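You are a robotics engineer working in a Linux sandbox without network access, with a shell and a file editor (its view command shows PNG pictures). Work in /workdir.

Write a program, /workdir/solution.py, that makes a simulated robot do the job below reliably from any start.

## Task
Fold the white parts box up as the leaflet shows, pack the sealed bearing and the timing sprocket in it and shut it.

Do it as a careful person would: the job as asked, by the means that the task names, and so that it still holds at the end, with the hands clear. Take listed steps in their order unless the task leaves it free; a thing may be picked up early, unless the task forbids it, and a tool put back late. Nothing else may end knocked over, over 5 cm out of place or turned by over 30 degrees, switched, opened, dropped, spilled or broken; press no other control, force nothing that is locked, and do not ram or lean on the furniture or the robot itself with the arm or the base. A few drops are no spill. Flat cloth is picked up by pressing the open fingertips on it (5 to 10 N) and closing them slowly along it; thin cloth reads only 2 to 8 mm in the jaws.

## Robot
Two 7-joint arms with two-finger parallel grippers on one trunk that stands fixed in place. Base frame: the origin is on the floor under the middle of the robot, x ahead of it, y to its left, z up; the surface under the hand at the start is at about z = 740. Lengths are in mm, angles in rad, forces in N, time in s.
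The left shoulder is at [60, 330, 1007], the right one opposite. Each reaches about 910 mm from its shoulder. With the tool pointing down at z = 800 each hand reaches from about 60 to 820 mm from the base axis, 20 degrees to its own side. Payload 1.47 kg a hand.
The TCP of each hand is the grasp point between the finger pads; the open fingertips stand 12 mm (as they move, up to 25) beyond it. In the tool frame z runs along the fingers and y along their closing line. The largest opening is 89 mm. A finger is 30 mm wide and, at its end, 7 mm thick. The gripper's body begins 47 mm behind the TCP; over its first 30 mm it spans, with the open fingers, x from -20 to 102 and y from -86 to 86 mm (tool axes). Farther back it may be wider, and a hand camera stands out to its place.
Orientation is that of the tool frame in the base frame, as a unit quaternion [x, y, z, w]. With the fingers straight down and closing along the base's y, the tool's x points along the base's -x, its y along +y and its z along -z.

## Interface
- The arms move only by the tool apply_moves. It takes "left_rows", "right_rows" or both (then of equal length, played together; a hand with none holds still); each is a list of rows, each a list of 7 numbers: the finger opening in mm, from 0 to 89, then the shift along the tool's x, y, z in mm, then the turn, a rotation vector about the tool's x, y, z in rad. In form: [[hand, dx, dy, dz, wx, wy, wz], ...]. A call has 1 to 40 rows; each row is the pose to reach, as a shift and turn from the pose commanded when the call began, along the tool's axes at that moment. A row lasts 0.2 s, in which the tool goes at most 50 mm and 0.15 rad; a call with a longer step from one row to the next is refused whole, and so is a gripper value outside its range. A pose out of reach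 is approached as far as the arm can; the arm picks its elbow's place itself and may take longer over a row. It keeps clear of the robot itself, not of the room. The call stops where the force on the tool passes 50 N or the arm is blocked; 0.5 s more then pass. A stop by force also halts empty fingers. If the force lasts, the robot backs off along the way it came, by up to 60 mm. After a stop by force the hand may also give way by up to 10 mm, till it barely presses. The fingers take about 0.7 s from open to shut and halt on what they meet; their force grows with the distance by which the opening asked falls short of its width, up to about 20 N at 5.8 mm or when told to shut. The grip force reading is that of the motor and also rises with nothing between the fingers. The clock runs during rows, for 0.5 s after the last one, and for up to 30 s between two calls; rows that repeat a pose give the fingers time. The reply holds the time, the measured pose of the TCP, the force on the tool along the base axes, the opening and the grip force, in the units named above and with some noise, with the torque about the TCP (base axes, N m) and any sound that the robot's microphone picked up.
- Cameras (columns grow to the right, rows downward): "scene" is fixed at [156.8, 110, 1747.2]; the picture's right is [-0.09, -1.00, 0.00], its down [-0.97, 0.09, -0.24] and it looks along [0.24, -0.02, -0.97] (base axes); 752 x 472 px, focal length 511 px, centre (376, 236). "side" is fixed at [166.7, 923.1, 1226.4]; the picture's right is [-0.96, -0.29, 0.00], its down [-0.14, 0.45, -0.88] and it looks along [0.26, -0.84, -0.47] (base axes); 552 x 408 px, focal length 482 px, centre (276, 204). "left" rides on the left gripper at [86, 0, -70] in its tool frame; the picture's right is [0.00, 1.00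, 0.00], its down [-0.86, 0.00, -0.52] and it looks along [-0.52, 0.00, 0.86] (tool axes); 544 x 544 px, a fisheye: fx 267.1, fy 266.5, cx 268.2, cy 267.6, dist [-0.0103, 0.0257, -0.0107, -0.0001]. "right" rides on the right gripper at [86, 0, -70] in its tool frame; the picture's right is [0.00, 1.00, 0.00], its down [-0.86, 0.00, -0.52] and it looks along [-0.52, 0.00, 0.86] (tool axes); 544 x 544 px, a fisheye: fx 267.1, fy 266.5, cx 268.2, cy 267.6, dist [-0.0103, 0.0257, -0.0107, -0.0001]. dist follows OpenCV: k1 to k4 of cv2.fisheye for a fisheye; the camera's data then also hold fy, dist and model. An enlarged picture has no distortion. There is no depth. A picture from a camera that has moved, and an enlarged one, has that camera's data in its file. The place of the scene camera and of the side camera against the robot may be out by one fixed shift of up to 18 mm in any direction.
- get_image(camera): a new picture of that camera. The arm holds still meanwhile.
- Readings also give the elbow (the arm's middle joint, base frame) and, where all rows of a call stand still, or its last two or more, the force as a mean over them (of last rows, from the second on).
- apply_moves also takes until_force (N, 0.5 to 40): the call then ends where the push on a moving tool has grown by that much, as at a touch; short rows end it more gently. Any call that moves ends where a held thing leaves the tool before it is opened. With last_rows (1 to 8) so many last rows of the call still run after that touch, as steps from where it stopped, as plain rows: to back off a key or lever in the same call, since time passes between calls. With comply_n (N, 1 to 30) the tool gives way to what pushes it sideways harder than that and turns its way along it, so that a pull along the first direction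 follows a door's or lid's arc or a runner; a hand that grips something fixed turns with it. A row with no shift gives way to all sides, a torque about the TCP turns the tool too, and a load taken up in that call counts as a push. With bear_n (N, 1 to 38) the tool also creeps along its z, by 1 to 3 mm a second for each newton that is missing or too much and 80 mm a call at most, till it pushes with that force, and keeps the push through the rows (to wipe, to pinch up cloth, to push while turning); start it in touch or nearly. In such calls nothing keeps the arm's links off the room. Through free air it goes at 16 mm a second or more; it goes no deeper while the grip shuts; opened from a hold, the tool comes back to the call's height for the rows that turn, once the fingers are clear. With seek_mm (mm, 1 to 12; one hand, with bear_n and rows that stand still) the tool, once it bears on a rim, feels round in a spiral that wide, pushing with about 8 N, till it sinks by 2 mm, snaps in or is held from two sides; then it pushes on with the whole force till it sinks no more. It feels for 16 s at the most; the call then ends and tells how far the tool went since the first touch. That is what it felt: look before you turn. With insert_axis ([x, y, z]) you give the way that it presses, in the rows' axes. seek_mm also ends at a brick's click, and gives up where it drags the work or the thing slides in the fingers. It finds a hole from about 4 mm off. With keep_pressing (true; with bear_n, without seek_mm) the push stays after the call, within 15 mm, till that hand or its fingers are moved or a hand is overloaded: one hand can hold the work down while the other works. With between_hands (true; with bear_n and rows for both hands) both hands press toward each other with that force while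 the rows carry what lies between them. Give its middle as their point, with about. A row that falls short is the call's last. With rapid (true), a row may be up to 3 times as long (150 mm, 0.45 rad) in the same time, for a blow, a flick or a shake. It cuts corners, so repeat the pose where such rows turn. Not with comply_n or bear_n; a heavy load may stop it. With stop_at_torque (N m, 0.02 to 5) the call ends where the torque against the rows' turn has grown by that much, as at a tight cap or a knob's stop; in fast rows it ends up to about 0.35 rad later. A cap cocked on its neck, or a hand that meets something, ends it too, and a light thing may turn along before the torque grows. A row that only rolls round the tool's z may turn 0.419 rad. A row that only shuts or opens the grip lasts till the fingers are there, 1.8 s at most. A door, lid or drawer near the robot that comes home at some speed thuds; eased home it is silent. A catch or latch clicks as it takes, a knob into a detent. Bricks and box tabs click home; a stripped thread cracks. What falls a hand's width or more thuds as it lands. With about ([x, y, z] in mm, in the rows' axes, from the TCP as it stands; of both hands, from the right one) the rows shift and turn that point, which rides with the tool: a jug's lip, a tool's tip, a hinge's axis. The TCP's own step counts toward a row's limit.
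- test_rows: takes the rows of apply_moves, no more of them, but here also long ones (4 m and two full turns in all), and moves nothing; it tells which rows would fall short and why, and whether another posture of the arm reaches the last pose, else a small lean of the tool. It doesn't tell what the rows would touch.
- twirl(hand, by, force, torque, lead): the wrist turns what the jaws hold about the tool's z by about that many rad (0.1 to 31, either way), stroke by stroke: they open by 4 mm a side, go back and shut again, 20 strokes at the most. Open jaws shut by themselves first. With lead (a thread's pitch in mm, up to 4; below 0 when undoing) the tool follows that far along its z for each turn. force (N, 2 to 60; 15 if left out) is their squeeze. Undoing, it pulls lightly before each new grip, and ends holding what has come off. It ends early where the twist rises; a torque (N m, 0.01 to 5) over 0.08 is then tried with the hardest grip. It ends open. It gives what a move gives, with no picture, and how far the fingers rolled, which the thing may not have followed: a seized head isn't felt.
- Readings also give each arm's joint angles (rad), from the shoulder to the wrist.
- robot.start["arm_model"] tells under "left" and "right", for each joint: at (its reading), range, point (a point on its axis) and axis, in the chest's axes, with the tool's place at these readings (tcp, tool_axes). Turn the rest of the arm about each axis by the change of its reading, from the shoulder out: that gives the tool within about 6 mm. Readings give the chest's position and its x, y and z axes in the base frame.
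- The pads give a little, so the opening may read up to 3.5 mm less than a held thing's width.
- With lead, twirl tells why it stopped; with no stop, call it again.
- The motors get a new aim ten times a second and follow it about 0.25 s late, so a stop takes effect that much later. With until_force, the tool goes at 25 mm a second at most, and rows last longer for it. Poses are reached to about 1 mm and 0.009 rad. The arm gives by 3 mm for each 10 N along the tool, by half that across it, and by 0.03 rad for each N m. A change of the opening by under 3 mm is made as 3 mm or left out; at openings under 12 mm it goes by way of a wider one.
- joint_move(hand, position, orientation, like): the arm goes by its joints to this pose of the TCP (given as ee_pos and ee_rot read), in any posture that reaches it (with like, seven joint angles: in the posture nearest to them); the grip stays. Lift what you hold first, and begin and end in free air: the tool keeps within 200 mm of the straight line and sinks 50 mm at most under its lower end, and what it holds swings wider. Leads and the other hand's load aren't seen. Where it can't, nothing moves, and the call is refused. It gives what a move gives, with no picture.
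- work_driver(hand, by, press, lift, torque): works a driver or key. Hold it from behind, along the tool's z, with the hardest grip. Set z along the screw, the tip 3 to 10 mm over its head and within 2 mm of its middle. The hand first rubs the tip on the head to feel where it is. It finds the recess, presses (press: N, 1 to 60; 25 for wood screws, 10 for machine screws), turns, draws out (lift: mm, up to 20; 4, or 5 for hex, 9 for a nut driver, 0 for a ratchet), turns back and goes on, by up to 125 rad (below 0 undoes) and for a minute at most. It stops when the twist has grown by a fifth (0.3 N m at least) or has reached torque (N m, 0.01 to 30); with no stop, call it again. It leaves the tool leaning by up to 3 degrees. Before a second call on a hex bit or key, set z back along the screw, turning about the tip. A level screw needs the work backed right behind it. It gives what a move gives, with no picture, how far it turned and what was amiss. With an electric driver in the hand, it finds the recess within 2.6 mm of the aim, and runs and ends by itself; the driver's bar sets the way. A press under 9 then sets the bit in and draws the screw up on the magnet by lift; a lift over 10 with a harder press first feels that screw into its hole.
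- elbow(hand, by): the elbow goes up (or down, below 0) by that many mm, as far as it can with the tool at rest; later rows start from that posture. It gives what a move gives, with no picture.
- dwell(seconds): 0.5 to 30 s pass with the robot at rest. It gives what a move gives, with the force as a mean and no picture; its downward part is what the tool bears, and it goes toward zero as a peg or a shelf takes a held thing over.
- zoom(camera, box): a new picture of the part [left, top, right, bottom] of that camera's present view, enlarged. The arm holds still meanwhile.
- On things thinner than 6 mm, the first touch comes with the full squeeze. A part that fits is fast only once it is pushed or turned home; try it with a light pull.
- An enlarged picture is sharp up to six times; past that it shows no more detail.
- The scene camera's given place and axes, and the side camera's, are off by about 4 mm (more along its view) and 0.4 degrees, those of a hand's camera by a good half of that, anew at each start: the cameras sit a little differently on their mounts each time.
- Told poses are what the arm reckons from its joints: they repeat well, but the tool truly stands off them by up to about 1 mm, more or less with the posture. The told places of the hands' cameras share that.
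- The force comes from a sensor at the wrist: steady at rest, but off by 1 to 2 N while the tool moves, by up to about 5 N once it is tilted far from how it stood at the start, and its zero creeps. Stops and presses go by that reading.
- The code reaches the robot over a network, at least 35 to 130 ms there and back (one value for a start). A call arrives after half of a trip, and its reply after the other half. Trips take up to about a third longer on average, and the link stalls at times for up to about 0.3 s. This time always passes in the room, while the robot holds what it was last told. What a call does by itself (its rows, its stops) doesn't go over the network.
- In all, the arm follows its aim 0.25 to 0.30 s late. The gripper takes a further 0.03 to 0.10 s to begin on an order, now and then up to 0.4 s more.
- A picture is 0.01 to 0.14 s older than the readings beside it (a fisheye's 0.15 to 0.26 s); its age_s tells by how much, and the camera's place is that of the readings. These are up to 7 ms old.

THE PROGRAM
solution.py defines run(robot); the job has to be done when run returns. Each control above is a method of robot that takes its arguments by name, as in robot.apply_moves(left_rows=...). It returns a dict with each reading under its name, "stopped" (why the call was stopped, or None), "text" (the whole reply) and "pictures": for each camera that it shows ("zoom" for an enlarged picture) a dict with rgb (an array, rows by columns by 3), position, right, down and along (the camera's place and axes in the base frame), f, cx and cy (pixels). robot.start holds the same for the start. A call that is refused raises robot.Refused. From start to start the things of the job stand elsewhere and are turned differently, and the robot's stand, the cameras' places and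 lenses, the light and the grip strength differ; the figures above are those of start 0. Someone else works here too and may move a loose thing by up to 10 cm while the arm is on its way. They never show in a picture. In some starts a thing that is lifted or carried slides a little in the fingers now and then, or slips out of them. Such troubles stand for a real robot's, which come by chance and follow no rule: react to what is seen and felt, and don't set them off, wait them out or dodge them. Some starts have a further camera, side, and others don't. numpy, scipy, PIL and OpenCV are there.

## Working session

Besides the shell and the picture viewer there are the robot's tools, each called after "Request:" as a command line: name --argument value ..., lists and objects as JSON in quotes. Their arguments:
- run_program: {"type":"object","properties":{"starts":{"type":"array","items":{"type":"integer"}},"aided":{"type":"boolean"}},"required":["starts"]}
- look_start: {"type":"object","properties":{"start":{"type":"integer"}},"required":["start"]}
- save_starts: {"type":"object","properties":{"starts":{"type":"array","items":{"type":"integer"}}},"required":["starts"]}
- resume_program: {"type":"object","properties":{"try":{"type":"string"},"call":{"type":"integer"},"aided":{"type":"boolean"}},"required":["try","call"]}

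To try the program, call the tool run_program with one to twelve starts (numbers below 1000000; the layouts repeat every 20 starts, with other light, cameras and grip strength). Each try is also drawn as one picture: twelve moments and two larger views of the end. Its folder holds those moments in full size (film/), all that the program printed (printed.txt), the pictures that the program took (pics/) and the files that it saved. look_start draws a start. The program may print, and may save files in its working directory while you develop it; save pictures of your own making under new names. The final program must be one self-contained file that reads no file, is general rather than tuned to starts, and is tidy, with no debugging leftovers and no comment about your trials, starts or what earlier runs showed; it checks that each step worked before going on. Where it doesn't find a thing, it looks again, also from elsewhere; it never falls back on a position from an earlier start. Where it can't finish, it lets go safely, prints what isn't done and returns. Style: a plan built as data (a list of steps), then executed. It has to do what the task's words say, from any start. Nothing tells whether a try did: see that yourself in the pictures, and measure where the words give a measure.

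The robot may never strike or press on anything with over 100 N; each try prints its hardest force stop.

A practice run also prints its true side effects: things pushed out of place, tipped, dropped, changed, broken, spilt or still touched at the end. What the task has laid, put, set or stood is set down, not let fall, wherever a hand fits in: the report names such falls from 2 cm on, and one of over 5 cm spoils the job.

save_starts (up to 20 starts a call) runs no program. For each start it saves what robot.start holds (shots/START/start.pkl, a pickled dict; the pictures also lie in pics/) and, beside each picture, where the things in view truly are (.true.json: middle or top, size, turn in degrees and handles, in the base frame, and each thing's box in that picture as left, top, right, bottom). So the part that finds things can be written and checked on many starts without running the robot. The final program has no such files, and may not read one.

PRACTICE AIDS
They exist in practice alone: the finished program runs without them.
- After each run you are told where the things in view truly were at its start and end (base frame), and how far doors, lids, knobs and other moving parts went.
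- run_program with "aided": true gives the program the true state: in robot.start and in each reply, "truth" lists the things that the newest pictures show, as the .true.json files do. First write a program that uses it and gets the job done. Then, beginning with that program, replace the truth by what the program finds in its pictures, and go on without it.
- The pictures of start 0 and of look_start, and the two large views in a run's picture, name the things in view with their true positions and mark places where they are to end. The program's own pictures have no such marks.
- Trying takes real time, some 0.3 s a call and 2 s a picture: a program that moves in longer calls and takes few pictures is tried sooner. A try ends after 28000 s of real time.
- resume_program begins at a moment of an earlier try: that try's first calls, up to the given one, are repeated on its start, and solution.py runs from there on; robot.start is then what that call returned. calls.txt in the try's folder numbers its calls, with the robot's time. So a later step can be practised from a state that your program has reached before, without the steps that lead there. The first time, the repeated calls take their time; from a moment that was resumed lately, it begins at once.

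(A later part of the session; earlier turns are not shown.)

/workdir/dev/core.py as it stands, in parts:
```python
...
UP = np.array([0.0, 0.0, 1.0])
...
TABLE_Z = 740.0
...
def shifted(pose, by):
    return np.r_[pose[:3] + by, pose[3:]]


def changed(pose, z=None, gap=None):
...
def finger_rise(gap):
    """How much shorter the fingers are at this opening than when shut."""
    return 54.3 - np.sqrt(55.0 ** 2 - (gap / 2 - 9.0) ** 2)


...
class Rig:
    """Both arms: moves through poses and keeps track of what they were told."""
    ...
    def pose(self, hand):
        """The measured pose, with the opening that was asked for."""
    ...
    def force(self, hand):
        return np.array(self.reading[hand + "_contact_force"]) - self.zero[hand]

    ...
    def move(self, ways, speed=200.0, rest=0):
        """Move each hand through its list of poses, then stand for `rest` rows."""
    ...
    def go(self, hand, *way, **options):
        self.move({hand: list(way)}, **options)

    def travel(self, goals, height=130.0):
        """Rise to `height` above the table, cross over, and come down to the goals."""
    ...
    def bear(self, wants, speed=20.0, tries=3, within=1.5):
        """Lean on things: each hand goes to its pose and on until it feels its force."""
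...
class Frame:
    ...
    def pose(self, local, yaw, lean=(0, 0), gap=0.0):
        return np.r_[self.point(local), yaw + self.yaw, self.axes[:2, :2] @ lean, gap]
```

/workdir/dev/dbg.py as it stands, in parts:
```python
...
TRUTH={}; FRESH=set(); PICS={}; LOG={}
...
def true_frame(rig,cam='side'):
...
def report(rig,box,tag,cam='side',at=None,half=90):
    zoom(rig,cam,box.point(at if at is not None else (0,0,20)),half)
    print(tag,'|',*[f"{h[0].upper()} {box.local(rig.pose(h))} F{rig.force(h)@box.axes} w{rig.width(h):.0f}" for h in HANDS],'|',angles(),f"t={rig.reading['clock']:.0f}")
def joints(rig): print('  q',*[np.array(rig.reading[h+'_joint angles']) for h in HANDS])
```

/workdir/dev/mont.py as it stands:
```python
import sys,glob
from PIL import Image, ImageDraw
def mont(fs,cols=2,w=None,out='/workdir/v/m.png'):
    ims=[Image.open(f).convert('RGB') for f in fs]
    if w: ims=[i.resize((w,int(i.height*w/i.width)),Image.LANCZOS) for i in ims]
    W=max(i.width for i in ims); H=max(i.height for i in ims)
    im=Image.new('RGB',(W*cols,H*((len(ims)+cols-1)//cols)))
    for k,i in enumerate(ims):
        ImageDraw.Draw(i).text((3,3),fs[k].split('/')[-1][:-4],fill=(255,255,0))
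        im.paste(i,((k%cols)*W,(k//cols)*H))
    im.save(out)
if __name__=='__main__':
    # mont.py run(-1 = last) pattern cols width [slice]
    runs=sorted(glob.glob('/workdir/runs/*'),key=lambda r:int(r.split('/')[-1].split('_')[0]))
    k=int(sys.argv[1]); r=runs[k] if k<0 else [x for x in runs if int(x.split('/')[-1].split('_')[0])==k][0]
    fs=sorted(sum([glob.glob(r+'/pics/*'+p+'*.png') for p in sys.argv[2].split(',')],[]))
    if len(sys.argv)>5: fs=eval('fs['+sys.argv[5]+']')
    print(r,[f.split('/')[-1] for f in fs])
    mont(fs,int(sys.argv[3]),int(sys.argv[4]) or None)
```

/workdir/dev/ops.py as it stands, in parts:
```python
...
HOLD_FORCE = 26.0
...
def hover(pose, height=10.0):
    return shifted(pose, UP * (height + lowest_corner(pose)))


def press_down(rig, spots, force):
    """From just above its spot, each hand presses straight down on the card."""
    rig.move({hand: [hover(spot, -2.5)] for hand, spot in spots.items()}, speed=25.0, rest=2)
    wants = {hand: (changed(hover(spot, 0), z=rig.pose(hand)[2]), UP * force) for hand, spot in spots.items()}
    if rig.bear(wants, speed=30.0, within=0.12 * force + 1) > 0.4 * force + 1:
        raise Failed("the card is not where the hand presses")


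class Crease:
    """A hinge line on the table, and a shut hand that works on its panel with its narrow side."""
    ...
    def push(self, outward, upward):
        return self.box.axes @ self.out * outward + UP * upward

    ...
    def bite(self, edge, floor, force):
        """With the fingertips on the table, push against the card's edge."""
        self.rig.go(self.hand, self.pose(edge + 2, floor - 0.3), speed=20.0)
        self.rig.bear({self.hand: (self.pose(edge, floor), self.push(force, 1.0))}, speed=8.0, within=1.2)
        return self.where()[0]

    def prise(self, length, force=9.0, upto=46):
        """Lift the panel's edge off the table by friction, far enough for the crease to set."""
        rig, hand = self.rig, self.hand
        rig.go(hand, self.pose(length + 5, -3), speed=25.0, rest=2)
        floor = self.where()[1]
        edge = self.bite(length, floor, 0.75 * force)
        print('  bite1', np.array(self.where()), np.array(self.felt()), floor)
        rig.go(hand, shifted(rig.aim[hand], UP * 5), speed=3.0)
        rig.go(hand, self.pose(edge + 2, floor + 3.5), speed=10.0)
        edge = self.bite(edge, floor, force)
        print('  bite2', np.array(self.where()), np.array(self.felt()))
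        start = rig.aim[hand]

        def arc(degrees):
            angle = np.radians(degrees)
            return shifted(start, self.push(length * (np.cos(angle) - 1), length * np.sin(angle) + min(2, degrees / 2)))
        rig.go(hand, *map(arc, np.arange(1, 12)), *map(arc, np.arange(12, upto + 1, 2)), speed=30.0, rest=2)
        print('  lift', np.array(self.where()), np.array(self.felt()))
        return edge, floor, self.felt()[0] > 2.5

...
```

Request:
resume_program --try "021_start7" --call 130 --aided true

```text
start 7: the program ran to its end; ended at 282 s after 41 calls; force stops 0; side effects: parts carton is still touched; parts carton inner is still touched; picture: runs/022_start7/film.png
truly, at the start (base frame, mm): white parts box middle [490.0, 57.0, 741.0], turned 1.0 degrees; sealed bearing middle [323.0, -253.0, 749.0], turned -153.0 degrees; white parts box inside top [489.0, 59.0, 743.0], turned 1.0 degrees; timing sprocket middle [423.0, -283.0, 750.0], turned 103.0 degrees; white parts box back wall middle [487.0, 174.0, 741.0], turned to -0.0 degrees (shut 90.0, open 0.0); white parts box left side middle [377.0, 54.0, 741.0], turned to 0.0 degrees (shut 90.0, open 0.0); white parts box left back ear middle [375.0, 171.0, 741.0], turned to 0.0 degrees (shut 90.0, open 0.0); white parts box right side middle [602.0, 60.0, 741.0], turned to 0.0 degrees (shut 90.0, open 0.0); white parts box right back ear middle [598.0, 176.0, 741.0], turned to 0.0 degrees (shut 90.0, open 0.0); white parts box front wall middle [493.0, -60.0, 741.0], turned to -0.0 degrees (shut 90.0, open 0.0); white parts box lid middle [484.0, 286.0, 741.0], turned to 0.0 degrees (shut 90.0, open 0.0); white parts box left front ear middle [381.0, -64.0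, 741.0], turned to -0.0 degrees (shut 90.0, open 0.0); white parts box left lid wing middle [382.0, 287.0, 741.0], turned to 0.0 degrees (shut 90.0, open 0.0); white parts box wall top middle [493.0, -89.0, 741.0], turned to -0.0 degrees (shut 90.0, open 0.0); white parts box right front ear middle [605.0, -58.0, 741.0], turned to -0.0 degrees (shut 90.0, open 0.0); white parts box right lid wing middle [585.0, 292.0, 741.0], turned to 0.0 degrees (shut 90.0, open 0.0)
truly, at the end (base frame, mm): white parts box middle [451.0, 12.0, 741.0], turned 1.0 degrees; sealed bearing middle [323.0, -253.0, 749.0], turned -153.0 degrees; white parts box inside top [451.0, 14.0, 743.0], turned 1.0 degrees; timing sprocket middle [423.0, -283.0, 750.0], turned 103.0 degrees; white parts box inner wall middle [451.0, -39.0, 799.0], turned to 25.6 degrees (shut 90.0, open 0.0); white parts box wall top middle [452.0, -66.0, 793.0], turned to 42.9 degrees (shut 90.0, open 0.0); white parts box front wall middle [452.0, -74.0, 767.0], turned to 102.1 degrees (shut 90.0, open 0.0); white parts box left back ear middle [382.0, 99.0, 775.0], turned to 90.2 degrees (shut 90.0, open 0.0); white parts box right front ear middle [528.0, -53.0, 772.0], turned to 139.8 degrees (shut 90.0, open 0.0); white parts box left front ear middle [375.0, -55.0, 772.0], turned to 138.7 degrees (shut 90.0, open 0.0); white parts box right back ear middle [517.0, 101.0, 775.0], turned to 89.7 degrees (shut 90.0, open 0.0); white parts box left side middle [356.0, 11.0, 766.0], turned to 72.0 degrees (shut 90.0, open 0.0); white parts box back wall middle [449.0, 129.0, 741.0], turned to 0.0 degrees (shut 90.0, open 0.0); white parts box right side middle [545.0, 13.0, 766.0], turned to 70.9 degrees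 (shut 90.0, open 0.0); white parts box lid middle [447.0, 241.0, 741.0], turned to -0.0 degrees (shut 90.0, open 0.0); white parts box left lid wing middle [345.0, 243.0, 742.0], turned to 0.1 degrees (shut 90.0, open 0.0)
truly, parts that move: white parts box back wall turns from 90 (shut) to 0 (open) degrees: -0 at the start, -0 to -0 on the way, 0 at the end; white parts box left side turns from 90 (shut) to 0 (open) degrees: 0 at the start, 0 to 89.8 on the way, 72 at the end; white parts box left back ear turns from 90 (shut) to 0 (open) degrees: 0 at the start, -1.2 to 170.9 on the way, 90.2 at the end; white parts box right side turns from 90 (shut) to 0 (open) degrees: 0 at the start, 0 to 89.8 on the way, 70.9 at the end; white parts box right back ear turns from 90 (shut) to 0 (open) degrees: 0 at the start, -1 to 171.2 on the way, 89.7 at the end; white parts box front wall turns from 90 (shut) to 0 (open) degrees: -0 at the start, -0 to 102.1 on the way, 102.1 at the end; white parts box lid turns from 90 (shut) to 0 (open) degrees: 0 at the start, 0 to 0 on the way, -0 at the end; white parts box left front ear turns from 90 (shut) to 0 (open) degrees: -0 at the start, -1.2 to 169.9 on the way, 138.7 at the end
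9   0.9] [ 6.1 -0.1]
  lift [77.4 73.1] [0.1 0. ]
prised | L [-0.9 16.2  9.2] F[ 1.4 -1.6 23.8] w0 R [  -0.6 -183.9   73.1] F[-0.4 -0.1  0. ] w0 | S-=71 S+=72 Ef-=89 Ef+=90 Eb-=90 Eb+=90 F=10 box[451.0, 7.0, 741.0],1.0,t0 t=260
rest | L [-0.9 16.3  9.2] F[ 1.2 -1.5 23.9] w0 R [  -0.4 -217.9    4. ] F[-0.2  0.3  0.1] w0 | S-=71 S+=72 Ef-=89 Ef+=90 Eb-=90 Eb+=90 F=10 box[451.0, 8.0, 741.0],1.0,t0 t=263
(95, 15) | L [-1.1 18.   9.2] F[-0.3  1.  25. ] w0 R [  -0.1 -208.1   15.5] F[ -0.7 -11.9   2.3] w0 | S-=71 S+=72 Ef-=89 Ef+=90 Eb-=90 Eb+=90 F=14 box[451.0, 9.0, 741.0],1.0,t0 t=265
(80, 35) | L [-1.6 20.5  9.3] F[-0.6  4.  26. ] w0 R [   0.8 -188.1   36.7] F[-0.4 -5.1  2.4] w0 | S-=71 S+=72 Ef-=89 Ef+=90 Eb-=90 Eb+=90 F=18 T=16 I=16 box[450.0, 12.0, 741.0],1.0,t0 t=267
(60, 60) | L [-1.6 20.5  9.3] F[-0.5  3.9 26.1] w0 R [  -0.3 -166.2   60.6] F[-0.3 -1.6 -0.1] w0 | S-=71 S+=72 Ef-=89 Ef+=90 Eb-=90 Eb+=90 F=38 T=15 I=14 box[450.0, 12.0, 741.0],1.0,t0 t=269
(40, 75) | L [-1.6 20.5  9.3] F[-0.6  3.9 26. ] w0 R [   0.2 -146.3   76. ] F[ 0.3 -1.7  0.3] w0 | S-=71 S+=72 Ef-=89 Ef+=90 Eb-=90 Eb+=90 F=52 T=14 I=14 box[450.0, 12.0, 741.0],1.0,t0 t=271
(20, 85) | L [-1.6 20.5  9.3] F[-0.5  3.8 26. ] w0 R [  -0.1 -126.6   85.4] F[-1.  -1.7 -0.6] w0 | S-=71 S+=72 Ef-=89 Ef+=90 Eb-=90 Eb+=90 F=65 T=13 I=12 box[450.0, 12.0, 741.0],1.0,t0 t=272
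(0, 88) | L [-1.6 20.5  9.3] F[-0.6  3.9 26.2] w0 R [  -0.  -106.4   89. ] F[ 0.1 -1.8  1. ] w0 | S-=71 S+=72 Ef-=89 Ef+=90 Eb-=90 Eb+=90 F=79 T=12 I=11 box[450.0, 12.0, 741.0],1.0,t0 t=274
(-15, 88) | L [-1.6 20.5  9.3] F[-0.6  3.8 26.1] w0 R [ -0.2 -91.5  88.5] F[-0.5 -1.5  0. ] w0 | S-=71 S+=72 Ef-=91 Ef+=91 Eb-=90 Eb+=90 F=89 T=12 I=11 box[450.0, 12.0, 741.0],1.0,t0 t=275
(-30, 85) | L [-1.6 20.5  9.3] F[-0.6  3.8 26.1] w0 R [  0.2 -77.1  85.9] F[ 0.2 -2.7  0.1] w0 | S-=70 S+=71 Ef-=111 Ef+=112 Eb-=90 Eb+=90 F=96 T=15 I=12 box[450.0, 12.0, 741.0],1.0,t0 t=277
(-42, 72) | L [-1.6 20.5  9.3] F[-0.5  3.7 26. ] w0 R [  0.1 -62.7  75.4] F[-1.2 -1.2  4.2] w0 | S-=68 S+=69 Ef-=125 Ef+=127 Eb-=90 Eb+=90 F=100 T=29 I=18 box[451.0, 12.0, 741.0],1.0,t0 t=278
(-46, 55) | L [-1.5 20.5  9.3] F[-0.1  3.7 25.8] w0 R [  0.6 -56.2  63.6] F[-4.2 -1.  12.7] w0 | S-=70 S+=69 Ef-=135 Ef+=136 Eb-=90 Eb+=90 F=102 T=44 I=20 box[451.0, 12.0, 741.0],1.0,t0 t=280
(-42, 40) | L [-1.5 20.5  9.3] F[ 0.5  3.2 24.8] w0 R [  1.1 -55.4  60.6] F[-12.2  -0.6  33.6] w0 | S-=72 S+=71 Ef-=138 Ef+=140 Eb-=90 Eb+=90 F=102 T=43 I=26 box[451.0, 12.0, 741.0],1.0,t0 t=282
```

```bash
cd /workdir; head -5 runs/022_start7/printed.txt; python3 dev/mont.py 22 zoom 3 600 '[0,4,8,9,10,11,12].__iter__() and slice(4,None)' 2>/dev/null || python3 dev/mont.py 22 zoom 3 600 '4:'
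```

```text
  q [0.  0.4 0.6 2.3 0.7 0.3 1.5] [ 0.6  0.2 -0.3  2.5  0.1  0.5  1.7]
  bite1 [107.1   0.2] [3.8 0.2] 0.10009588924799573
  bite2 [106.9   0.9] [ 6.1 -0.1]
  lift [77.4 73.1] [0.1 0. ]
prised | L [-0.9 16.2  9.2] F[ 1.4 -1.6 23.8] w0 R [  -0.6 -183.9   73.1] F[-0.4 -0.1  0. ] w0 | S-=71 S+=72 Ef-=89 Ef+=90 Eb-=90 Eb+=90 F=10 box[451.0, 7.0, 741.0],1.0,t0 t=260
/workdir/runs/022_start7 ['186_zoom.png', '188_zoom.png', '190_zoom.png', '192_zoom.png', '194_zoom.png', '196_zoom.png', '198_zoom.png', '200_zoom.png', '203_zoom.png', '205_zoom.png']
```

View /workdir/v/m.png

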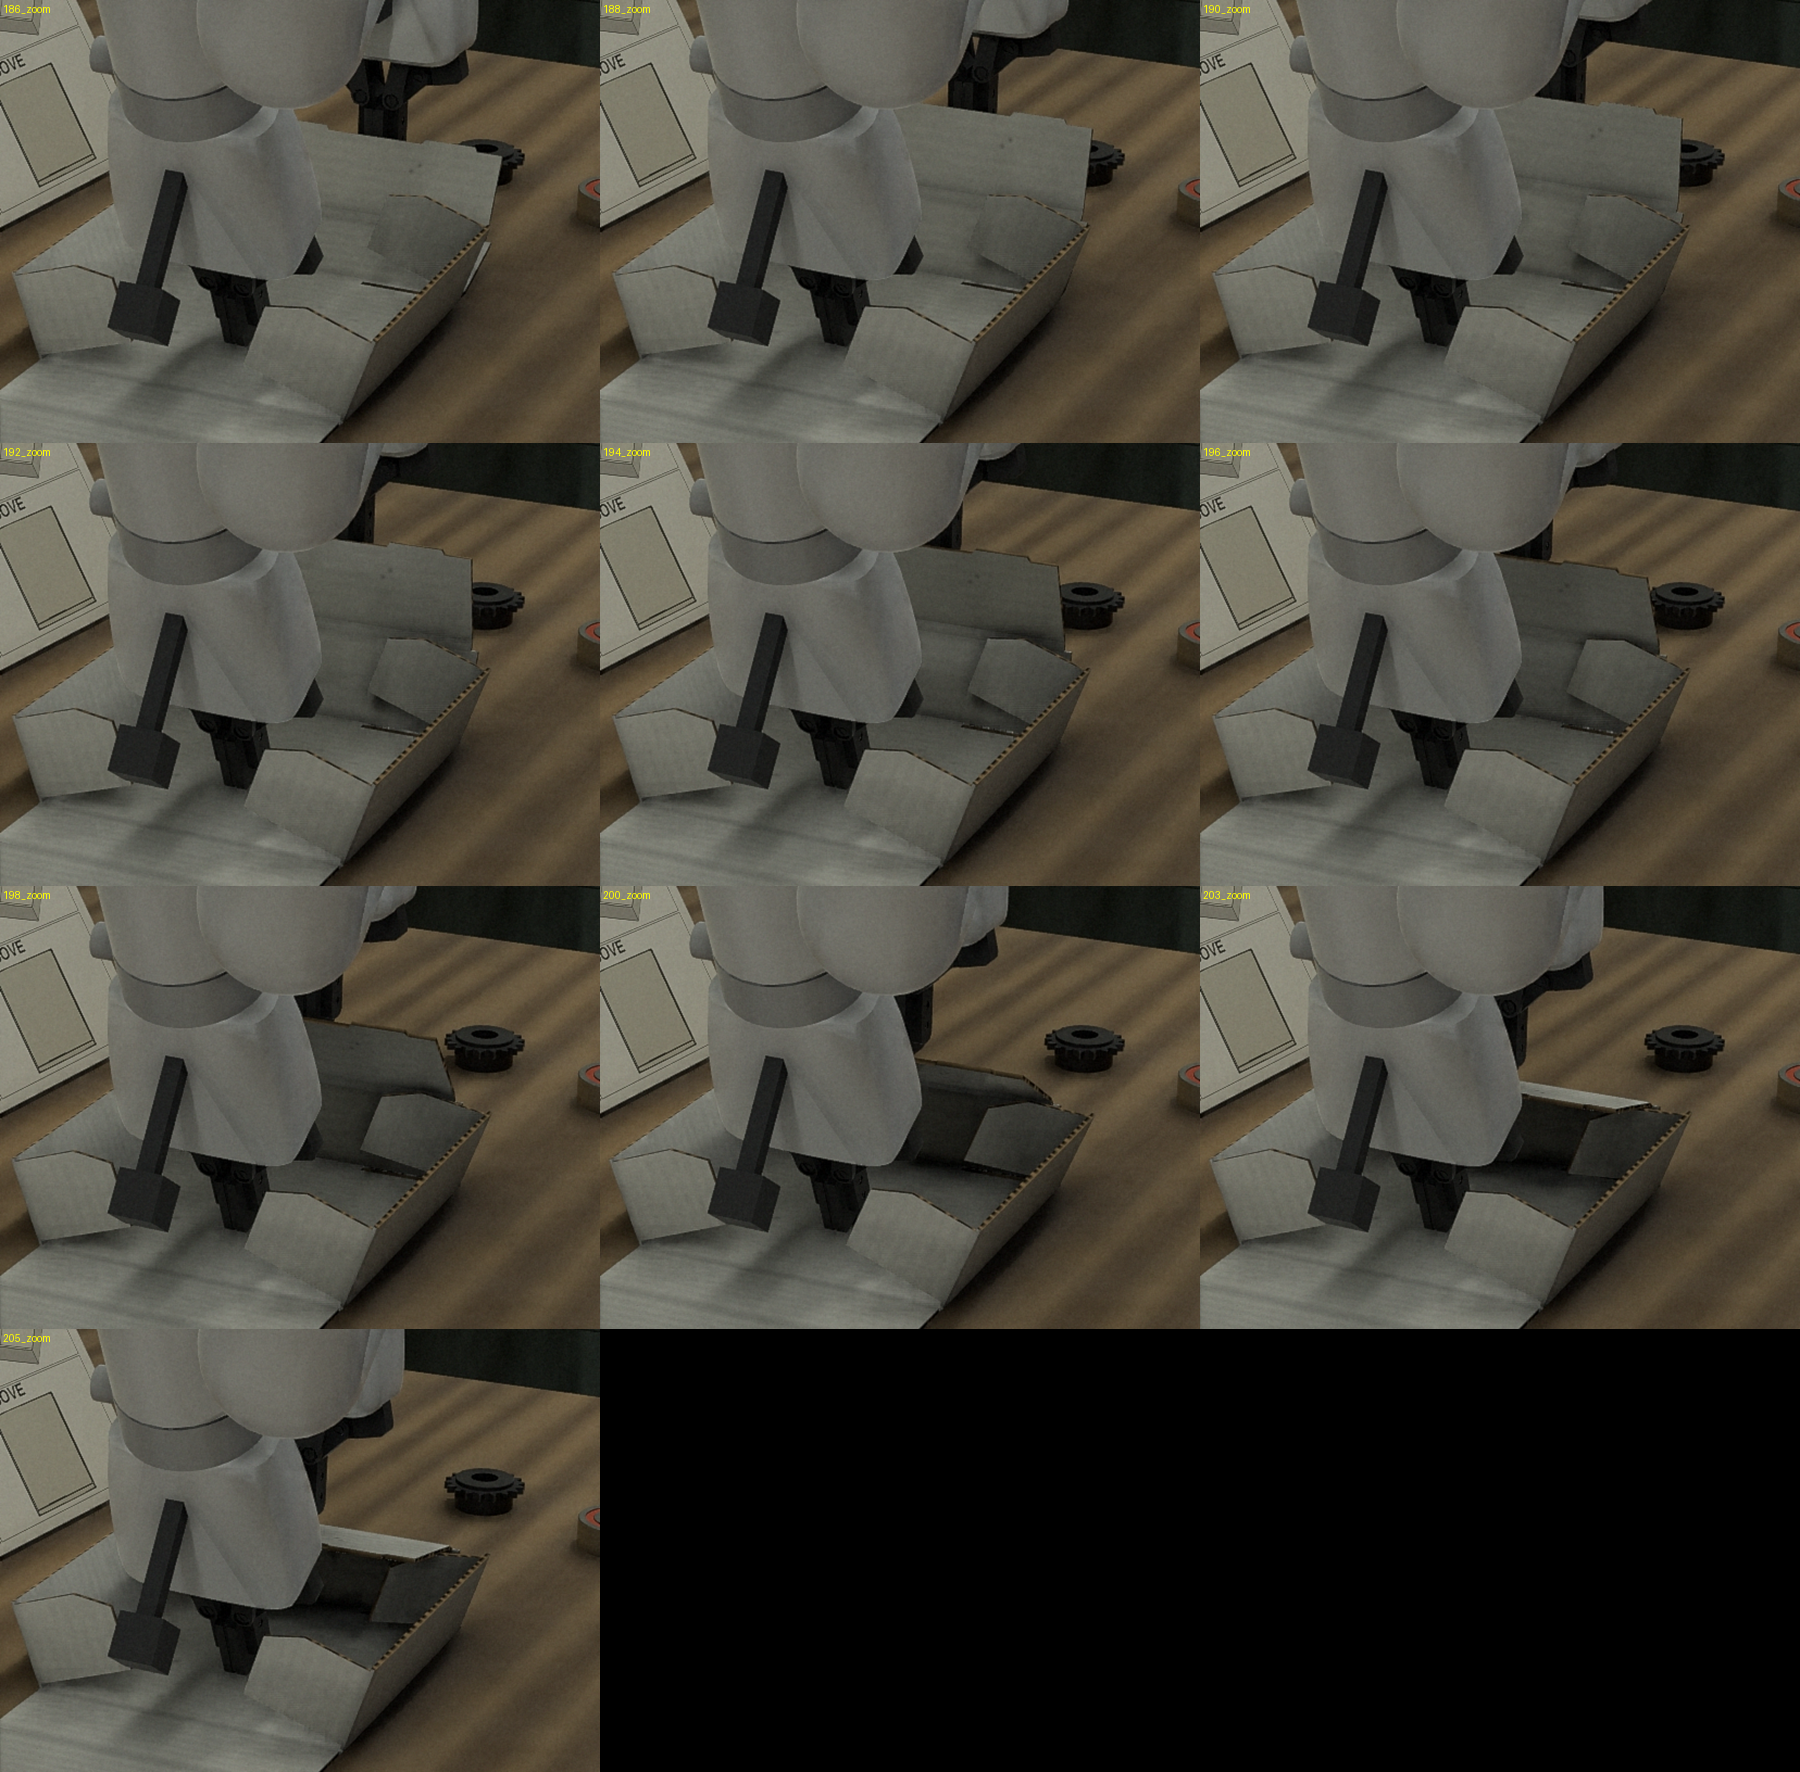

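```bash
cd /workdir/dev; python3 - <<'E'
s=open('ops.py').read()
s=s.replace("def prise(self, length, force=9.0, upto=46):","def prise(self, length, force=9.0, upto=46, sag=0.0):")
s=s.replace("""            return shifted(start, self.push(length * (np.cos(angle) - 1), length * np.sin(angle) + min(2, degrees / 2)))""",
"""            reach = length - sag * min(1, degrees / 20) ** 2
            return shifted(start, self.push(reach * np.cos(angle) - length, reach * np.sin(angle) + min(2, degrees / 2)))""")
s=s.replace("""        rig.go(hand, *map(arc, np.arange(1, 12)), *map(arc, np.arange(12, upto + 1, 2)), speed=30.0, rest=2)""",
"""        rig.go(hand, *map(arc, np.degrees(np.arange(1, 11) / length)), *map(arc, np.linspace(630 / length, upto, 20)), speed=30.0, rest=2)""")
s=s.replace("self.push(force, 1.0))}","self.push(force, 2.0))}")
s+='''
def let_up(rig, hands, height):
    """Take the load off without dragging, then rise."""
    rig.move({hand: [shifted(rig.pose(hand), UP * 4)] for hand in hands}, speed=40.0)
    rig.move({hand: [changed(rig.aim[hand], z=TABLE_Z + height)] for hand in hands})

'''
open('ops.py','w').write(s)
E
cat > x3.py <<'E'
def run(robot):
    rig=Rig(robot)
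    box=true_frame(rig)
    spot=box.pose((0,15,3),270,(0,15))
    c=Crease(rig,box,'right',-270,(0,-91.5),(0,-1))
    rig.travel({'left':hover(spot),'right':c.pose(113,8)},height=85)
    press_down(rig,{'left':spot},HOLD_FORCE); joints(rig)
    edge,floor,ok=c.prise(107.8,force=6,upto=42,sag=3); report(rig,box,'prised',at=(0,-90,30))
    rig.go('right',c.pose(60,72),c.pose(40,80),c.pose(15,88),speed=40,rest=2); report(rig,box,'up',at=(0,-90,30))
    rig.go('right',c.pose(60,65),c.pose(90,55),speed=60)
    let_up(rig,['left'],85)
    box=true_frame(rig); c.box=box
    ears=box.pose((0,88.3,50-finger_rise(89)),270,gap=89)
    rig.travel({'left':shifted(ears,UP*20)},height=85); report(rig,box,'above',at=(0,88,40))
    rig.go('left',ears,speed=25,rest=2); report(rig,box,'on ears',at=(0,88,40))
    rig.bear({'left':(rig.pose('left'),UP*9)}); report(rig,box,'pressed',at=(0,88,40))
    for a,z in ((60,62),(20,88),(-5,93),(-20,90),(-33,80),(-42,66),(-44,52),(-42,42)):
        rig.go('right',c.pose(a,z),speed=40,rest=2); report(rig,box,(a,z),at=(0,-90,40),half=70)
E
./mk -r 21 130 core.py dbg.py ops.py x3.py
```

```text
/workdir/runs/021_start7 call 130 226.9 state 226.8
```

Request:
resume_program --try "021_start7" --call 130 --aided true

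```text
start 7: the program ran to its end; ended at 296 s after 52 calls; force stops 0; side effects: parts carton inner is still touched; picture: runs/023_start7/film.png
truly, at the start (base frame, mm): white parts box middle [490.0, 57.0, 741.0], turned 1.0 degrees; sealed bearing middle [323.0, -253.0, 749.0], turned -153.0 degrees; white parts box inside top [489.0, 59.0, 743.0], turned 1.0 degrees; timing sprocket middle [423.0, -283.0, 750.0], turned 103.0 degrees; white parts box back wall middle [487.0, 174.0, 741.0], turned to -0.0 degrees (shut 90.0, open 0.0); white parts box left side middle [377.0, 54.0, 741.0], turned to 0.0 degrees (shut 90.0, open 0.0); white parts box left back ear middle [375.0, 171.0, 741.0], turned to 0.0 degrees (shut 90.0, open 0.0); white parts box right side middle [602.0, 60.0, 741.0], turned to 0.0 degrees (shut 90.0, open 0.0); white parts box right back ear middle [598.0, 176.0, 741.0], turned to 0.0 degrees (shut 90.0, open 0.0); white parts box front wall middle [493.0, -60.0, 741.0], turned to -0.0 degrees (shut 90.0, open 0.0); white parts box lid middle [484.0, 286.0, 741.0], turned to 0.0 degrees (shut 90.0, open 0.0); white parts box left front ear middle [381.0, -64.0, 741.0], turned to -0.0 degrees (shut 90.0, open 0.0); white parts box left lid wing middle [382.0, 287.0, 741.0], turned to 0.0 degrees (shut 90.0, open 0.0); white parts box wall top middle [493.0, -89.0, 741.0], turned to -0.0 degrees (shut 90.0, open 0.0); white parts box right front ear middle [605.0, -58.0, 741.0], turned to -0.0 degrees (shut 90.0, open 0.0); white parts box right lid wing middle [585.0, 292.0, 741.0], turned to 0.0 degrees (shut 90.0, open 0.0)
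truly, at the end (base frame, mm): white parts box middle [446.0, 105.0, 742.0], turned 2.0 degrees; sealed bearing middle [323.0, -253.0, 749.0], turned -153.0 degrees; white parts box inside top [446.0, 106.0, 743.0], turned 2.0 degrees; timing sprocket middle [423.0, -283.0, 750.0], turned 103.0 degrees; white parts box inner wall middle [450.0, -30.0, 812.0], turned to 1.9 degrees (shut 90.0, open 0.0); white parts box wall top middle [449.0, -17.0, 787.0], turned to 5.4 degrees (shut 90.0, open 0.0); white parts box front wall middle [449.0, -1.0, 763.0], turned to 55.9 degrees (shut 90.0, open 0.0); white parts box left side middle [351.0, 102.0, 766.0], turned to 71.1 degrees (shut 90.0, open 0.0); white parts box right side middle [540.0, 107.0, 766.0], turned to 71.8 degrees (shut 90.0, open 0.0); white parts box right front ear middle [515.0, 18.0, 775.0], turned to 90.0 degrees (shut 90.0, open 0.0); white parts box left front ear middle [381.0, 14.0, 775.0], turned to 89.6 degrees (shut 90.0, open 0.0); white parts box left back ear middle [376.0, 191.0, 775.0], turned to 90.3 degrees (shut 90.0, open 0.0); white parts box right back ear middle [511.0, 194.0, 775.0], turned to 90.2 degrees (shut 90.0, open 0.0); white parts box back wall middle [443.0, 222.0, 742.0], turned to -0.0 degrees (shut 90.0, open 0.0); white parts box lid middle [440.0, 334.0, 741.0], turned to 0.0 degrees (shut 90.0, open 0.0); white parts box left lid wing middle [338.0, 334.0, 742.0], turned to 0.1 degrees (shut 90.0, open 0.0)
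truly, parts that move: white parts box back wall turns from 90 (shut) to 0 (open) degrees: -0 at the start, -0 to 4.1 on the way, -0 at the end; white parts box left side turns from 90 (shut) to 0 (open) degrees: 0 at the start, 0 to 86.5 on the way, 71.1 at the end; white parts box left back ear turns from 90 (shut) to 0 (open) degrees: 0 at the start, 0 to 125.7 on the way, 90.3 at the end; white parts box right side turns from 90 (shut) to 0 (open) degrees: 0 at the start, 0 to 88.1 on the way, 71.8 at the end; white parts box right back ear turns from 90 (shut) to 0 (open) degrees: 0 at the start, 0 to 125.1 on the way, 90.2 at the end; white parts box front wall turns from 90 (shut) to 0 (open) degrees: -0 at the start, -0 to 90.5 on the way, 55.9 at the end; white parts box lid turns from 90 (shut) to 0 (open) degrees: 0 at the start, 0 to 0 on the way, 0 at the end; white parts box left front ear turns from 90 (shut) to 0 (open) degrees: -0 at the start, -0 to 90.4 on the way, 89.6 at the end
  bite2 [106.9   0.1] [5.5 0.4]
  lift [75.7 72. ] [3.9 0.9]
prised | L [-0.8 15.9  7. ] F[ 2.2 -0.4 22.5] w0 R [  -0.9 -182.2   72. ] F[ 0.5 -3.9  0.9] w0 | S-=71 S+=72 Ef-=89 Ef+=90 Eb-=90 Eb+=90 F=33 T=12 I=11 box[451.0, 7.0, 741.0],1.0,t0 t=266
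up | L [-0.8 15.9  7. ] F[ 2.3 -0.3 22.6] w0 R [  -0.7 -121.7   88.3] F[ 0.3 -1.7 -1. ] w0 | S-=71 S+=72 Ef-=89 Ef+=90 Eb-=90 Eb+=90 F=74 T=10 I=6 box[451.0, 7.0, 741.0],1.0,t0 t=268
above | L [ 0.7 88.1 58. ] F[0. 0. 0.] w89 R [   1.5 -197.7   55.7] F[ 0.4 -0.2 -0.6] w0 | S-=71 S+=72 Ef-=89 Ef+=90 Eb-=90 Eb+=90 F=35 T=5 I=2 box[450.0, 8.0, 742.0],1.0,t0 t=277
on ears | L [ 1.8 86.8 39.4] F[-0.2  0.6  4.1] w90 R [   1.5 -197.7   55.7] F[ 0.4 -0.1 -0.6] w0 | S-=79 S+=78 Ef-=89 Ef+=90 Eb-=90 Eb+=90 F=35 T=5 I=2 box[450.0, 8.0, 741.0],1.0,t0 t=279
pressed | L [-3.7 88.4 32.8] F[0.3 0.3 4.4] w90 R [   1.5 -197.7   55.7] F[ 0.5 -0.1 -0.6] w0 | S-=82 S+=86 Ef-=89 Ef+=90 Eb-=89 Eb+=88 F=35 T=5 I=2 box[450.0, 8.0, 741.0],1.0,t0 t=282
(60, 62) | L [-3.6 88.3 32.7] F[0.6 0.3 4.3] w90 R [  -0.1 -166.3   62.1] F[ 0.4 -0.6 -0.6] w0 | S-=82 S+=86 Ef-=89 Ef+=90 Eb-=89 Eb+=88 F=52 T=6 I=3 box[450.0, 8.0, 741.0],1.0,t0 t=284
(20, 88) | L [-3.6 88.5 32.6] F[0.6 0.4 4.2] w90 R [   0.  -126.3   88.2] F[-0.4 -0.9 -0.9] w0 | S-=83 S+=87 Ef-=89 Ef+=90 Eb-=92 Eb+=91 F=71 T=8 I=4 B=3 box[450.0, 8.0, 746.0],1.0,t3 t=286
(-5, 93) | L [-3.7 88.5 32.6] F[0.5 0.5 4.2] w90 R [  -0.4 -101.6   93.5] F[ 0.9 -1.1 -0.2] w0 | S-=83 S+=87 Ef-=89 Ef+=90 Eb-=93 Eb+=92 F=86 T=9 I=5 B=4 box[450.0, 8.0, 748.0],1.0,t4 t=288
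(-20, 90) | L [-3.9 88.4 32.3] F[0.2 0.3 3.8] w90 R [ -0.4 -86.7  90.3] F[-0.  -1.4 -0.5] w0 | S-=84 S+=87 Ef-=90 Ef+=90 Eb-=103 Eb+=102 F=90 T=8 I=4 B=3 box[449.0, 19.0, 746.0],1.0,t3 t=290
(-33, 80) | L [-3.6 88.6 31.7] F[-0.  -0.5  3.4] w90 R [  0.4 -73.7  80.2] F[ 0.4 -1.2  0. ] w0 | S-=86 S+=88 Ef-=90 Ef+=90 Eb-=119 Eb+=118 F=90 T=8 I=4 box[448.0, 38.0, 741.0],1.0,t0 t=291
(-42, 66) | L [-3.7 88.8 31.7] F[-0.  -0.4  3.5] w90 R [ -0.4 -65.2  66.1] F[ 0.1 -1.3  0. ] w0 | S-=86 S+=88 Ef-=90 Ef+=90 Eb-=126 Eb+=125 F=90 T=7 I=3 box[448.0, 50.0, 741.0],1.0,t0 t=293
(-44, 52) | L [-4.5 89.6 29.9] F[-0.2 -0.3  0.1] w89 R [  0.2 -62.9  52.2] F[ 0.6 -0.4 -0.7] w0 | S-=71 S+=72 Ef-=90 Ef+=90 Eb-=91 Eb+=91 F=58 T=5 I=2 box[446.0, 103.0, 742.0],2.0,t0 t=294
(-42, 42) | L [-4.5 89.6 30. ] F[-0.2 -0.5  0. ] w89 R [  0.1 -64.5  41.9] F[ 0.7 -0.4 -0.6] w0 | S-=71 S+=72 Ef-=90 Ef+=90 Eb-=90 Eb+=90 F=56 T=5 I=2 box[446.0, 105.0, 741.0],2.0,t0 t=296
```

```bash
cd /workdir/dev; grep -n "" ../runs/023_start7/calls.txt | sed -n '150,165p' | tr '\n' ';'; cat > x4.py <<'E'
def run(robot):
    rig=Rig(robot)
    box=true_frame(rig)
    c=Crease(rig,box,'right',-270,(0,-91.5),(0,-1))
    for z in (34,30,27,24,21,18):
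        rig.go('left',box.pose((0,88.3,z),270,gap=89),speed=25,rest=2); report(rig,box,z,at=(0,88,40),half=50)
        if rig.force('left')[2]>11: break
    for a,z in ((60,62),(20,92),(0,96),(-15,92),(-28,84),(-38,72),(-43,60),(-44,48),(-42,40)):
        rig.go('right',c.pose(a,z),speed=40,rest=2); report(rig,box,(a,z),at=(0,-90,40),half=70)
        if TRUTH['box']['centre'][1]>30: break
E

```

```text
150:150 265.5 s apply_moves;151:151 265.5 s zoom;152:152 268.3 s apply_moves;153:153 268.4 s zoom;154:154 270.6 s apply_moves;155:155 271.7 s apply_moves;156:156 272.7 s apply_moves;157:157 272.8 s get_image;158:158 274.8 s apply_moves;159:159 276.7 s apply_moves;160:160 276.8 s zoom;161:161 278.6 s apply_moves;162:162 278.6 s zoom;163:163 279.8 s apply_moves;164:164 281.0 s apply_moves;165:165 282.2 s apply_moves;
```

```bash
cd /workdir/dev; ./mk -r 23 162 core.py dbg.py ops.py x4.py
```

```text
/workdir/runs/023_start7 call 162 278.6 state 278.6
```

Request:
resume_program --try "023_start7" --call 162 --aided true

```text
start 7: the program ran to its end; ended at 295 s after 23 calls; force stops 0; side effects: parts carton inner is still touched; parts carton right back ear is still touched; parts carton left back ear is still touched; picture: runs/024_start7/film.png
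truly, at the start (base frame, mm): white parts box middle [490.0, 57.0, 741.0], turned 1.0 degrees; sealed bearing middle [323.0, -253.0, 749.0], turned -153.0 degrees; white parts box inside top [489.0, 59.0, 743.0], turned 1.0 degrees; timing sprocket middle [423.0, -283.0, 750.0], turned 103.0 degrees; white parts box back wall middle [487.0, 174.0, 741.0], turned to -0.0 degrees (shut 90.0, open 0.0); white parts box left side middle [377.0, 54.0, 741.0], turned to 0.0 degrees (shut 90.0, open 0.0); white parts box left back ear middle [375.0, 171.0, 741.0], turned to 0.0 degrees (shut 90.0, open 0.0); white parts box right side middle [602.0, 60.0, 741.0], turned to 0.0 degrees (shut 90.0, open 0.0); white parts box right back ear middle [598.0, 176.0, 741.0], turned to 0.0 degrees (shut 90.0, open 0.0); white parts box front wall middle [493.0, -60.0, 741.0], turned to -0.0 degrees (shut 90.0, open 0.0); white parts box lid middle [484.0, 286.0, 741.0], turned to 0.0 degrees (shut 90.0, open 0.0); white parts box left front ear middle [381.0, -64.0, 741.0], turned to -0.0 degrees (shut 90.0, open 0.0); white parts box left lid wing middle [382.0, 287.0, 741.0], turned to 0.0 degrees (shut 90.0, open 0.0); white parts box wall top middle [493.0, -89.0, 741.0], turned to -0.0 degrees (shut 90.0, open 0.0); white parts box right front ear middle [605.0, -58.0, 741.0], turned to -0.0 degrees (shut 90.0, open 0.0); white parts box right lid wing middle [585.0, 292.0, 741.0], turned to 0.0 degrees (shut 90.0, open 0.0)
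truly, at the end (base frame, mm): white parts box middle [450.0, 36.0, 741.0], turned 0.0 degrees; sealed bearing middle [323.0, -253.0, 749.0], turned -153.0 degrees; white parts box inside top [450.0, 37.0, 743.0], turned 0.0 degrees; timing sprocket middle [423.0, -283.0, 750.0], turned 103.0 degrees; white parts box inner wall middle [451.0, -53.0, 824.0], turned to 3.4 degrees (shut 90.0, open 0.0); white parts box wall top middle [451.0, -57.0, 796.0], turned to 7.5 degrees (shut 90.0, open 0.0); white parts box right back ear middle [509.0, 115.0, 766.0], turned to 109.9 degrees (shut 90.0, open 0.0); white parts box left back ear middle [391.0, 113.0, 766.0], turned to 111.1 degrees (shut 90.0, open 0.0); white parts box back wall middle [450.0, 153.0, 742.0], turned to 0.0 degrees (shut 90.0, open 0.0); white parts box front wall middle [451.0, -57.0, 767.0], turned to 88.0 degrees (shut 90.0, open 0.0); white parts box left front ear middle [395.0, -53.0, 766.0], turned to 89.7 degrees (shut 90.0, open 0.0); white parts box right front ear middle [508.0, -52.0, 766.0], turned to 90.0 degrees (shut 90.0, open 0.0); white parts box right side middle [536.0, 36.0, 767.0], turned to 91.9 degrees (shut 90.0, open 0.0); white parts box left side middle [365.0, 35.0, 767.0], turned to 91.9 degrees (shut 90.0, open 0.0); white parts box lid middle [449.0, 265.0, 742.0], turned to -0.0 degrees (shut 90.0, open 0.0); white parts box right lid wing middle [551.0, 269.0, 742.0], turned to 0.1 degrees (shut 90.0, open 0.0)
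truly, parts that move: white parts box back wall turns from 90 (shut) to 0 (open) degrees: -0 at the start, -0 to 3.4 on the way, 0 at the end; white parts box left side turns from 90 (shut) to 0 (open) degrees: 0 at the start, 0 to 92 on the way, 91.9 at the end; white parts box left back ear turns from 90 (shut) to 0 (open) degrees: 0 at the start, 0 to 111.1 on the way, 111.1 at the end; white parts box right side turns from 90 (shut) to 0 (open) degrees: 0 at the start, 0 to 92 on the way, 91.9 at the end; white parts box right back ear turns from 90 (shut) to 0 (open) degrees: 0 at the start, 0 to 109.9 on the way, 109.9 at the end; white parts box front wall turns from 90 (shut) to 0 (open) degrees: -0 at the start, -0 to 90.5 on the way, 88 at the end; white parts box lid turns from 90 (shut) to 0 (open) degrees: 0 at the start, 0 to 0 on the way, -0 at the end; white parts box left front ear turns from 90 (shut) to 0 (open) degrees: -0 at the start, -0 to 90 on the way, 89.7 at the end
34 | L [ 1.1 87.1 36.6] F[-0.  -0.4  3.9] w90 R [   1.3 -197.9   55.7] F[ 0.5 -0.2 -0.6] w0 | S-=81 S+=81 Ef-=89 Ef+=90 Eb-=90 Eb+=90 F=35 T=5 I=2 box[450.0, 8.0, 741.0],1.0,t0 t=280
30 | L [ 1.5 87.1 32.6] F[-0.2 -0.5  4.2] w91 R [   1.3 -197.9   55.7] F[ 0.4 -0.2 -0.7] w0 | S-=85 S+=84 Ef-=89 Ef+=90 Eb-=90 Eb+=90 F=35 T=5 I=2 box[450.0, 8.0, 741.0],1.0,t0 t=281
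27 | L [ 1.4 87.1 29.5] F[-0.2  0.2  4.3] w91 R [   1.3 -197.9   55.7] F[ 0.5 -0.2 -0.6] w0 | S-=87 S+=86 Ef-=89 Ef+=90 Eb-=90 Eb+=90 F=35 T=5 I=2 box[450.0, 8.0, 741.0],1.0,t0 t=282
24 | L [ 1.9 87.1 27.4] F[-0.3 -0.2  6.1] w91 R [   1.3 -197.9   55.7] F[ 0.5 -0.2 -0.6] w0 | S-=89 S+=88 Ef-=89 Ef+=90 Eb-=90 Eb+=90 F=35 T=5 I=2 box[450.0, 8.0, 741.0],1.0,t0 t=284
21 | L [ 2.1 86.8 25. ] F[-1.1  0.2  6.9] w91 R [   1.2 -197.9   55.7] F[ 0.4 -0.2 -0.7] w0 | S-=92 S+=90 Ef-=89 Ef+=90 Eb-=91 Eb+=90 F=35 T=5 I=2 box[450.0, 8.0, 741.0],1.0,t0 t=285
18 | L [ 2.1 86.8 23.3] F[-2.3  0.2 10.2] w91 R [   1.2 -197.9   55.7] F[ 0.4 -0.2 -0.6] w0 | S-=92 S+=92 Ef-=89 Ef+=90 Eb-=91 Eb+=90 F=35 T=5 I=2 box[450.0, 8.0, 741.0],1.0,t0 t=286
(60, 62) | L [ 2.3 86.8 23.3] F[-1.8 -0.1  9.3] w91 R [  -0.  -166.5   62.6] F[ 0.3 -0.3  0.1] w0 | S-=92 S+=92 Ef-=89 Ef+=90 Eb-=90 Eb+=90 F=53 T=6 I=3 box[450.0, 8.0, 741.0],1.0,t0 t=288
(20, 92) | L [ 2.7 87.6 23.3] F[-2.4  1.2  9.6] w91 R [   0.6 -126.1   92.7] F[ 0.5 -1.2 -0.6] w0 | S-=92 S+=92 Ef-=89 Ef+=90 Eb-=93 Eb+=92 F=71 T=8 I=4 B=3 box[450.0, 8.0, 747.0],1.0,t3 t=291
(0, 96) | L [ 2.8 87.3 23.3] F[-2.   0.6  9.4] w91 R [   0.1 -107.1   96.1] F[-0.1 -1.2 -0.1] w0 | S-=92 S+=92 Ef-=89 Ef+=90 Eb-=94 Eb+=93 F=83 T=9 I=4 B=3 box[450.0, 8.0, 747.0],1.0,t3 t=292
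(-15, 92) | L [ 2.8 86.7 23. ] F[-1.7 -0.1  9. ] w91 R [  0.5 -92.3  92.4] F[ 0.5 -2.9  0.6] w0 | S-=92 S+=92 Ef-=90 Ef+=90 Eb-=94 Eb+=93 F=90 T=13 I=8 B=3 box[450.0, 8.0, 746.0],1.0,t3 t=294
(-28, 84) | L [ 1.6 87.8 20.5] F[-0.1 -0.1  4.8] w92 R [ -0.  -78.4  84.7] F[ 0.4 -1.1  0.6] w0 | S-=92 S+=92 Ef-=90 Ef+=90 Eb-=111 Eb+=110 F=88 T=8 I=3 box[450.0, 36.0, 741.0],0.0,t0 t=295
```

```bash
cd /workdir; python3 dev/mont.py 24 zoom 3 560 '[-11,-9,-6].__len__()*-4:-6'
```

```text
/workdir/runs/024_start7 ['197_zoom.png', '200_zoom.png', '202_zoom.png', '204_zoom.png', '207_zoom.png', '209_zoom.png']
```

View /workdir/v/m.png

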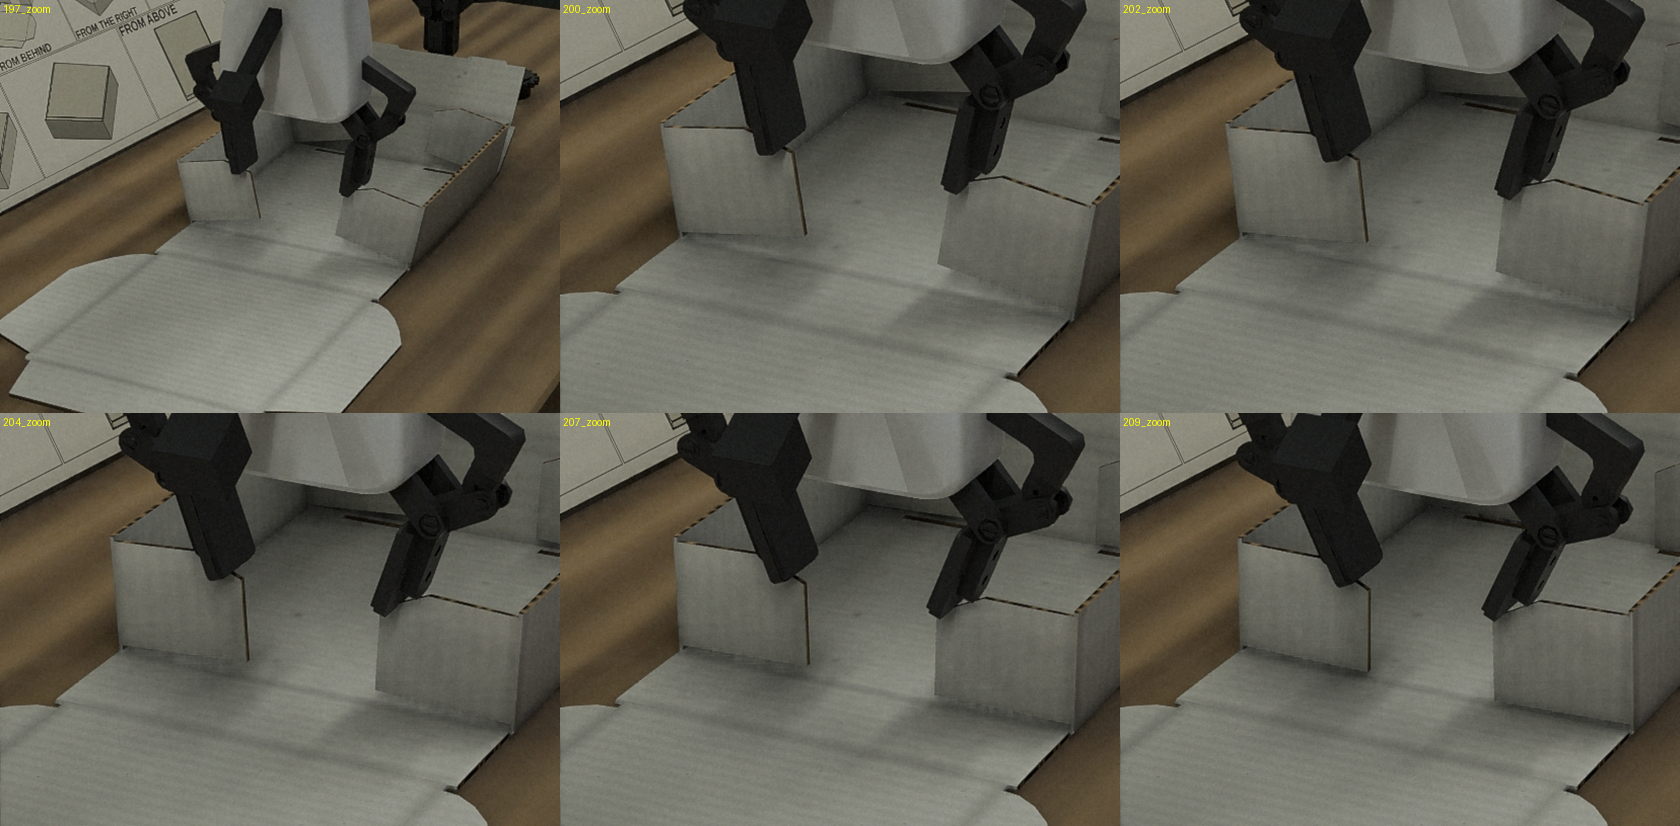

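```bash
cd /workdir/dev; cat > x4.py <<'E'
def run(robot):
    rig=Rig(robot)
    box=true_frame(rig)
    c=Crease(rig,box,'right',-270,(0,-91.5),(0,-1))
    rep=lambda t:report(rig,box,t,at=(0,-90,40),half=70)
    rig.go('right',*[c.pose(a,z) for a,z in ((0,92),(-15,90),(-30,84),(-40,72),(-42,65))],speed=40,rest=2); rep('rolled')
    let_up(rig,['left'],85); rep('free')
    box=true_frame(rig); c.box=box
    rig.travel({'left':box.pose((0,88.3,58),270,gap=89)},height=85)
    for z in (34,28,23):
        rig.go('left',box.pose((0,88.3,z),270,gap=89),speed=25,rest=2); rep(z)
    for a,z in ((-43,55),(-43,45),(-41,36)):
        rig.go('right',c.pose(a,z),speed=30,rest=2); rep((a,z))
        if rig.force('right')[2]>15: break
E
./mk -r 23 153 core.py dbg.py ops.py x4.py
```

```text
/workdir/runs/023_start7 call 153 268.4 state 268.3
```

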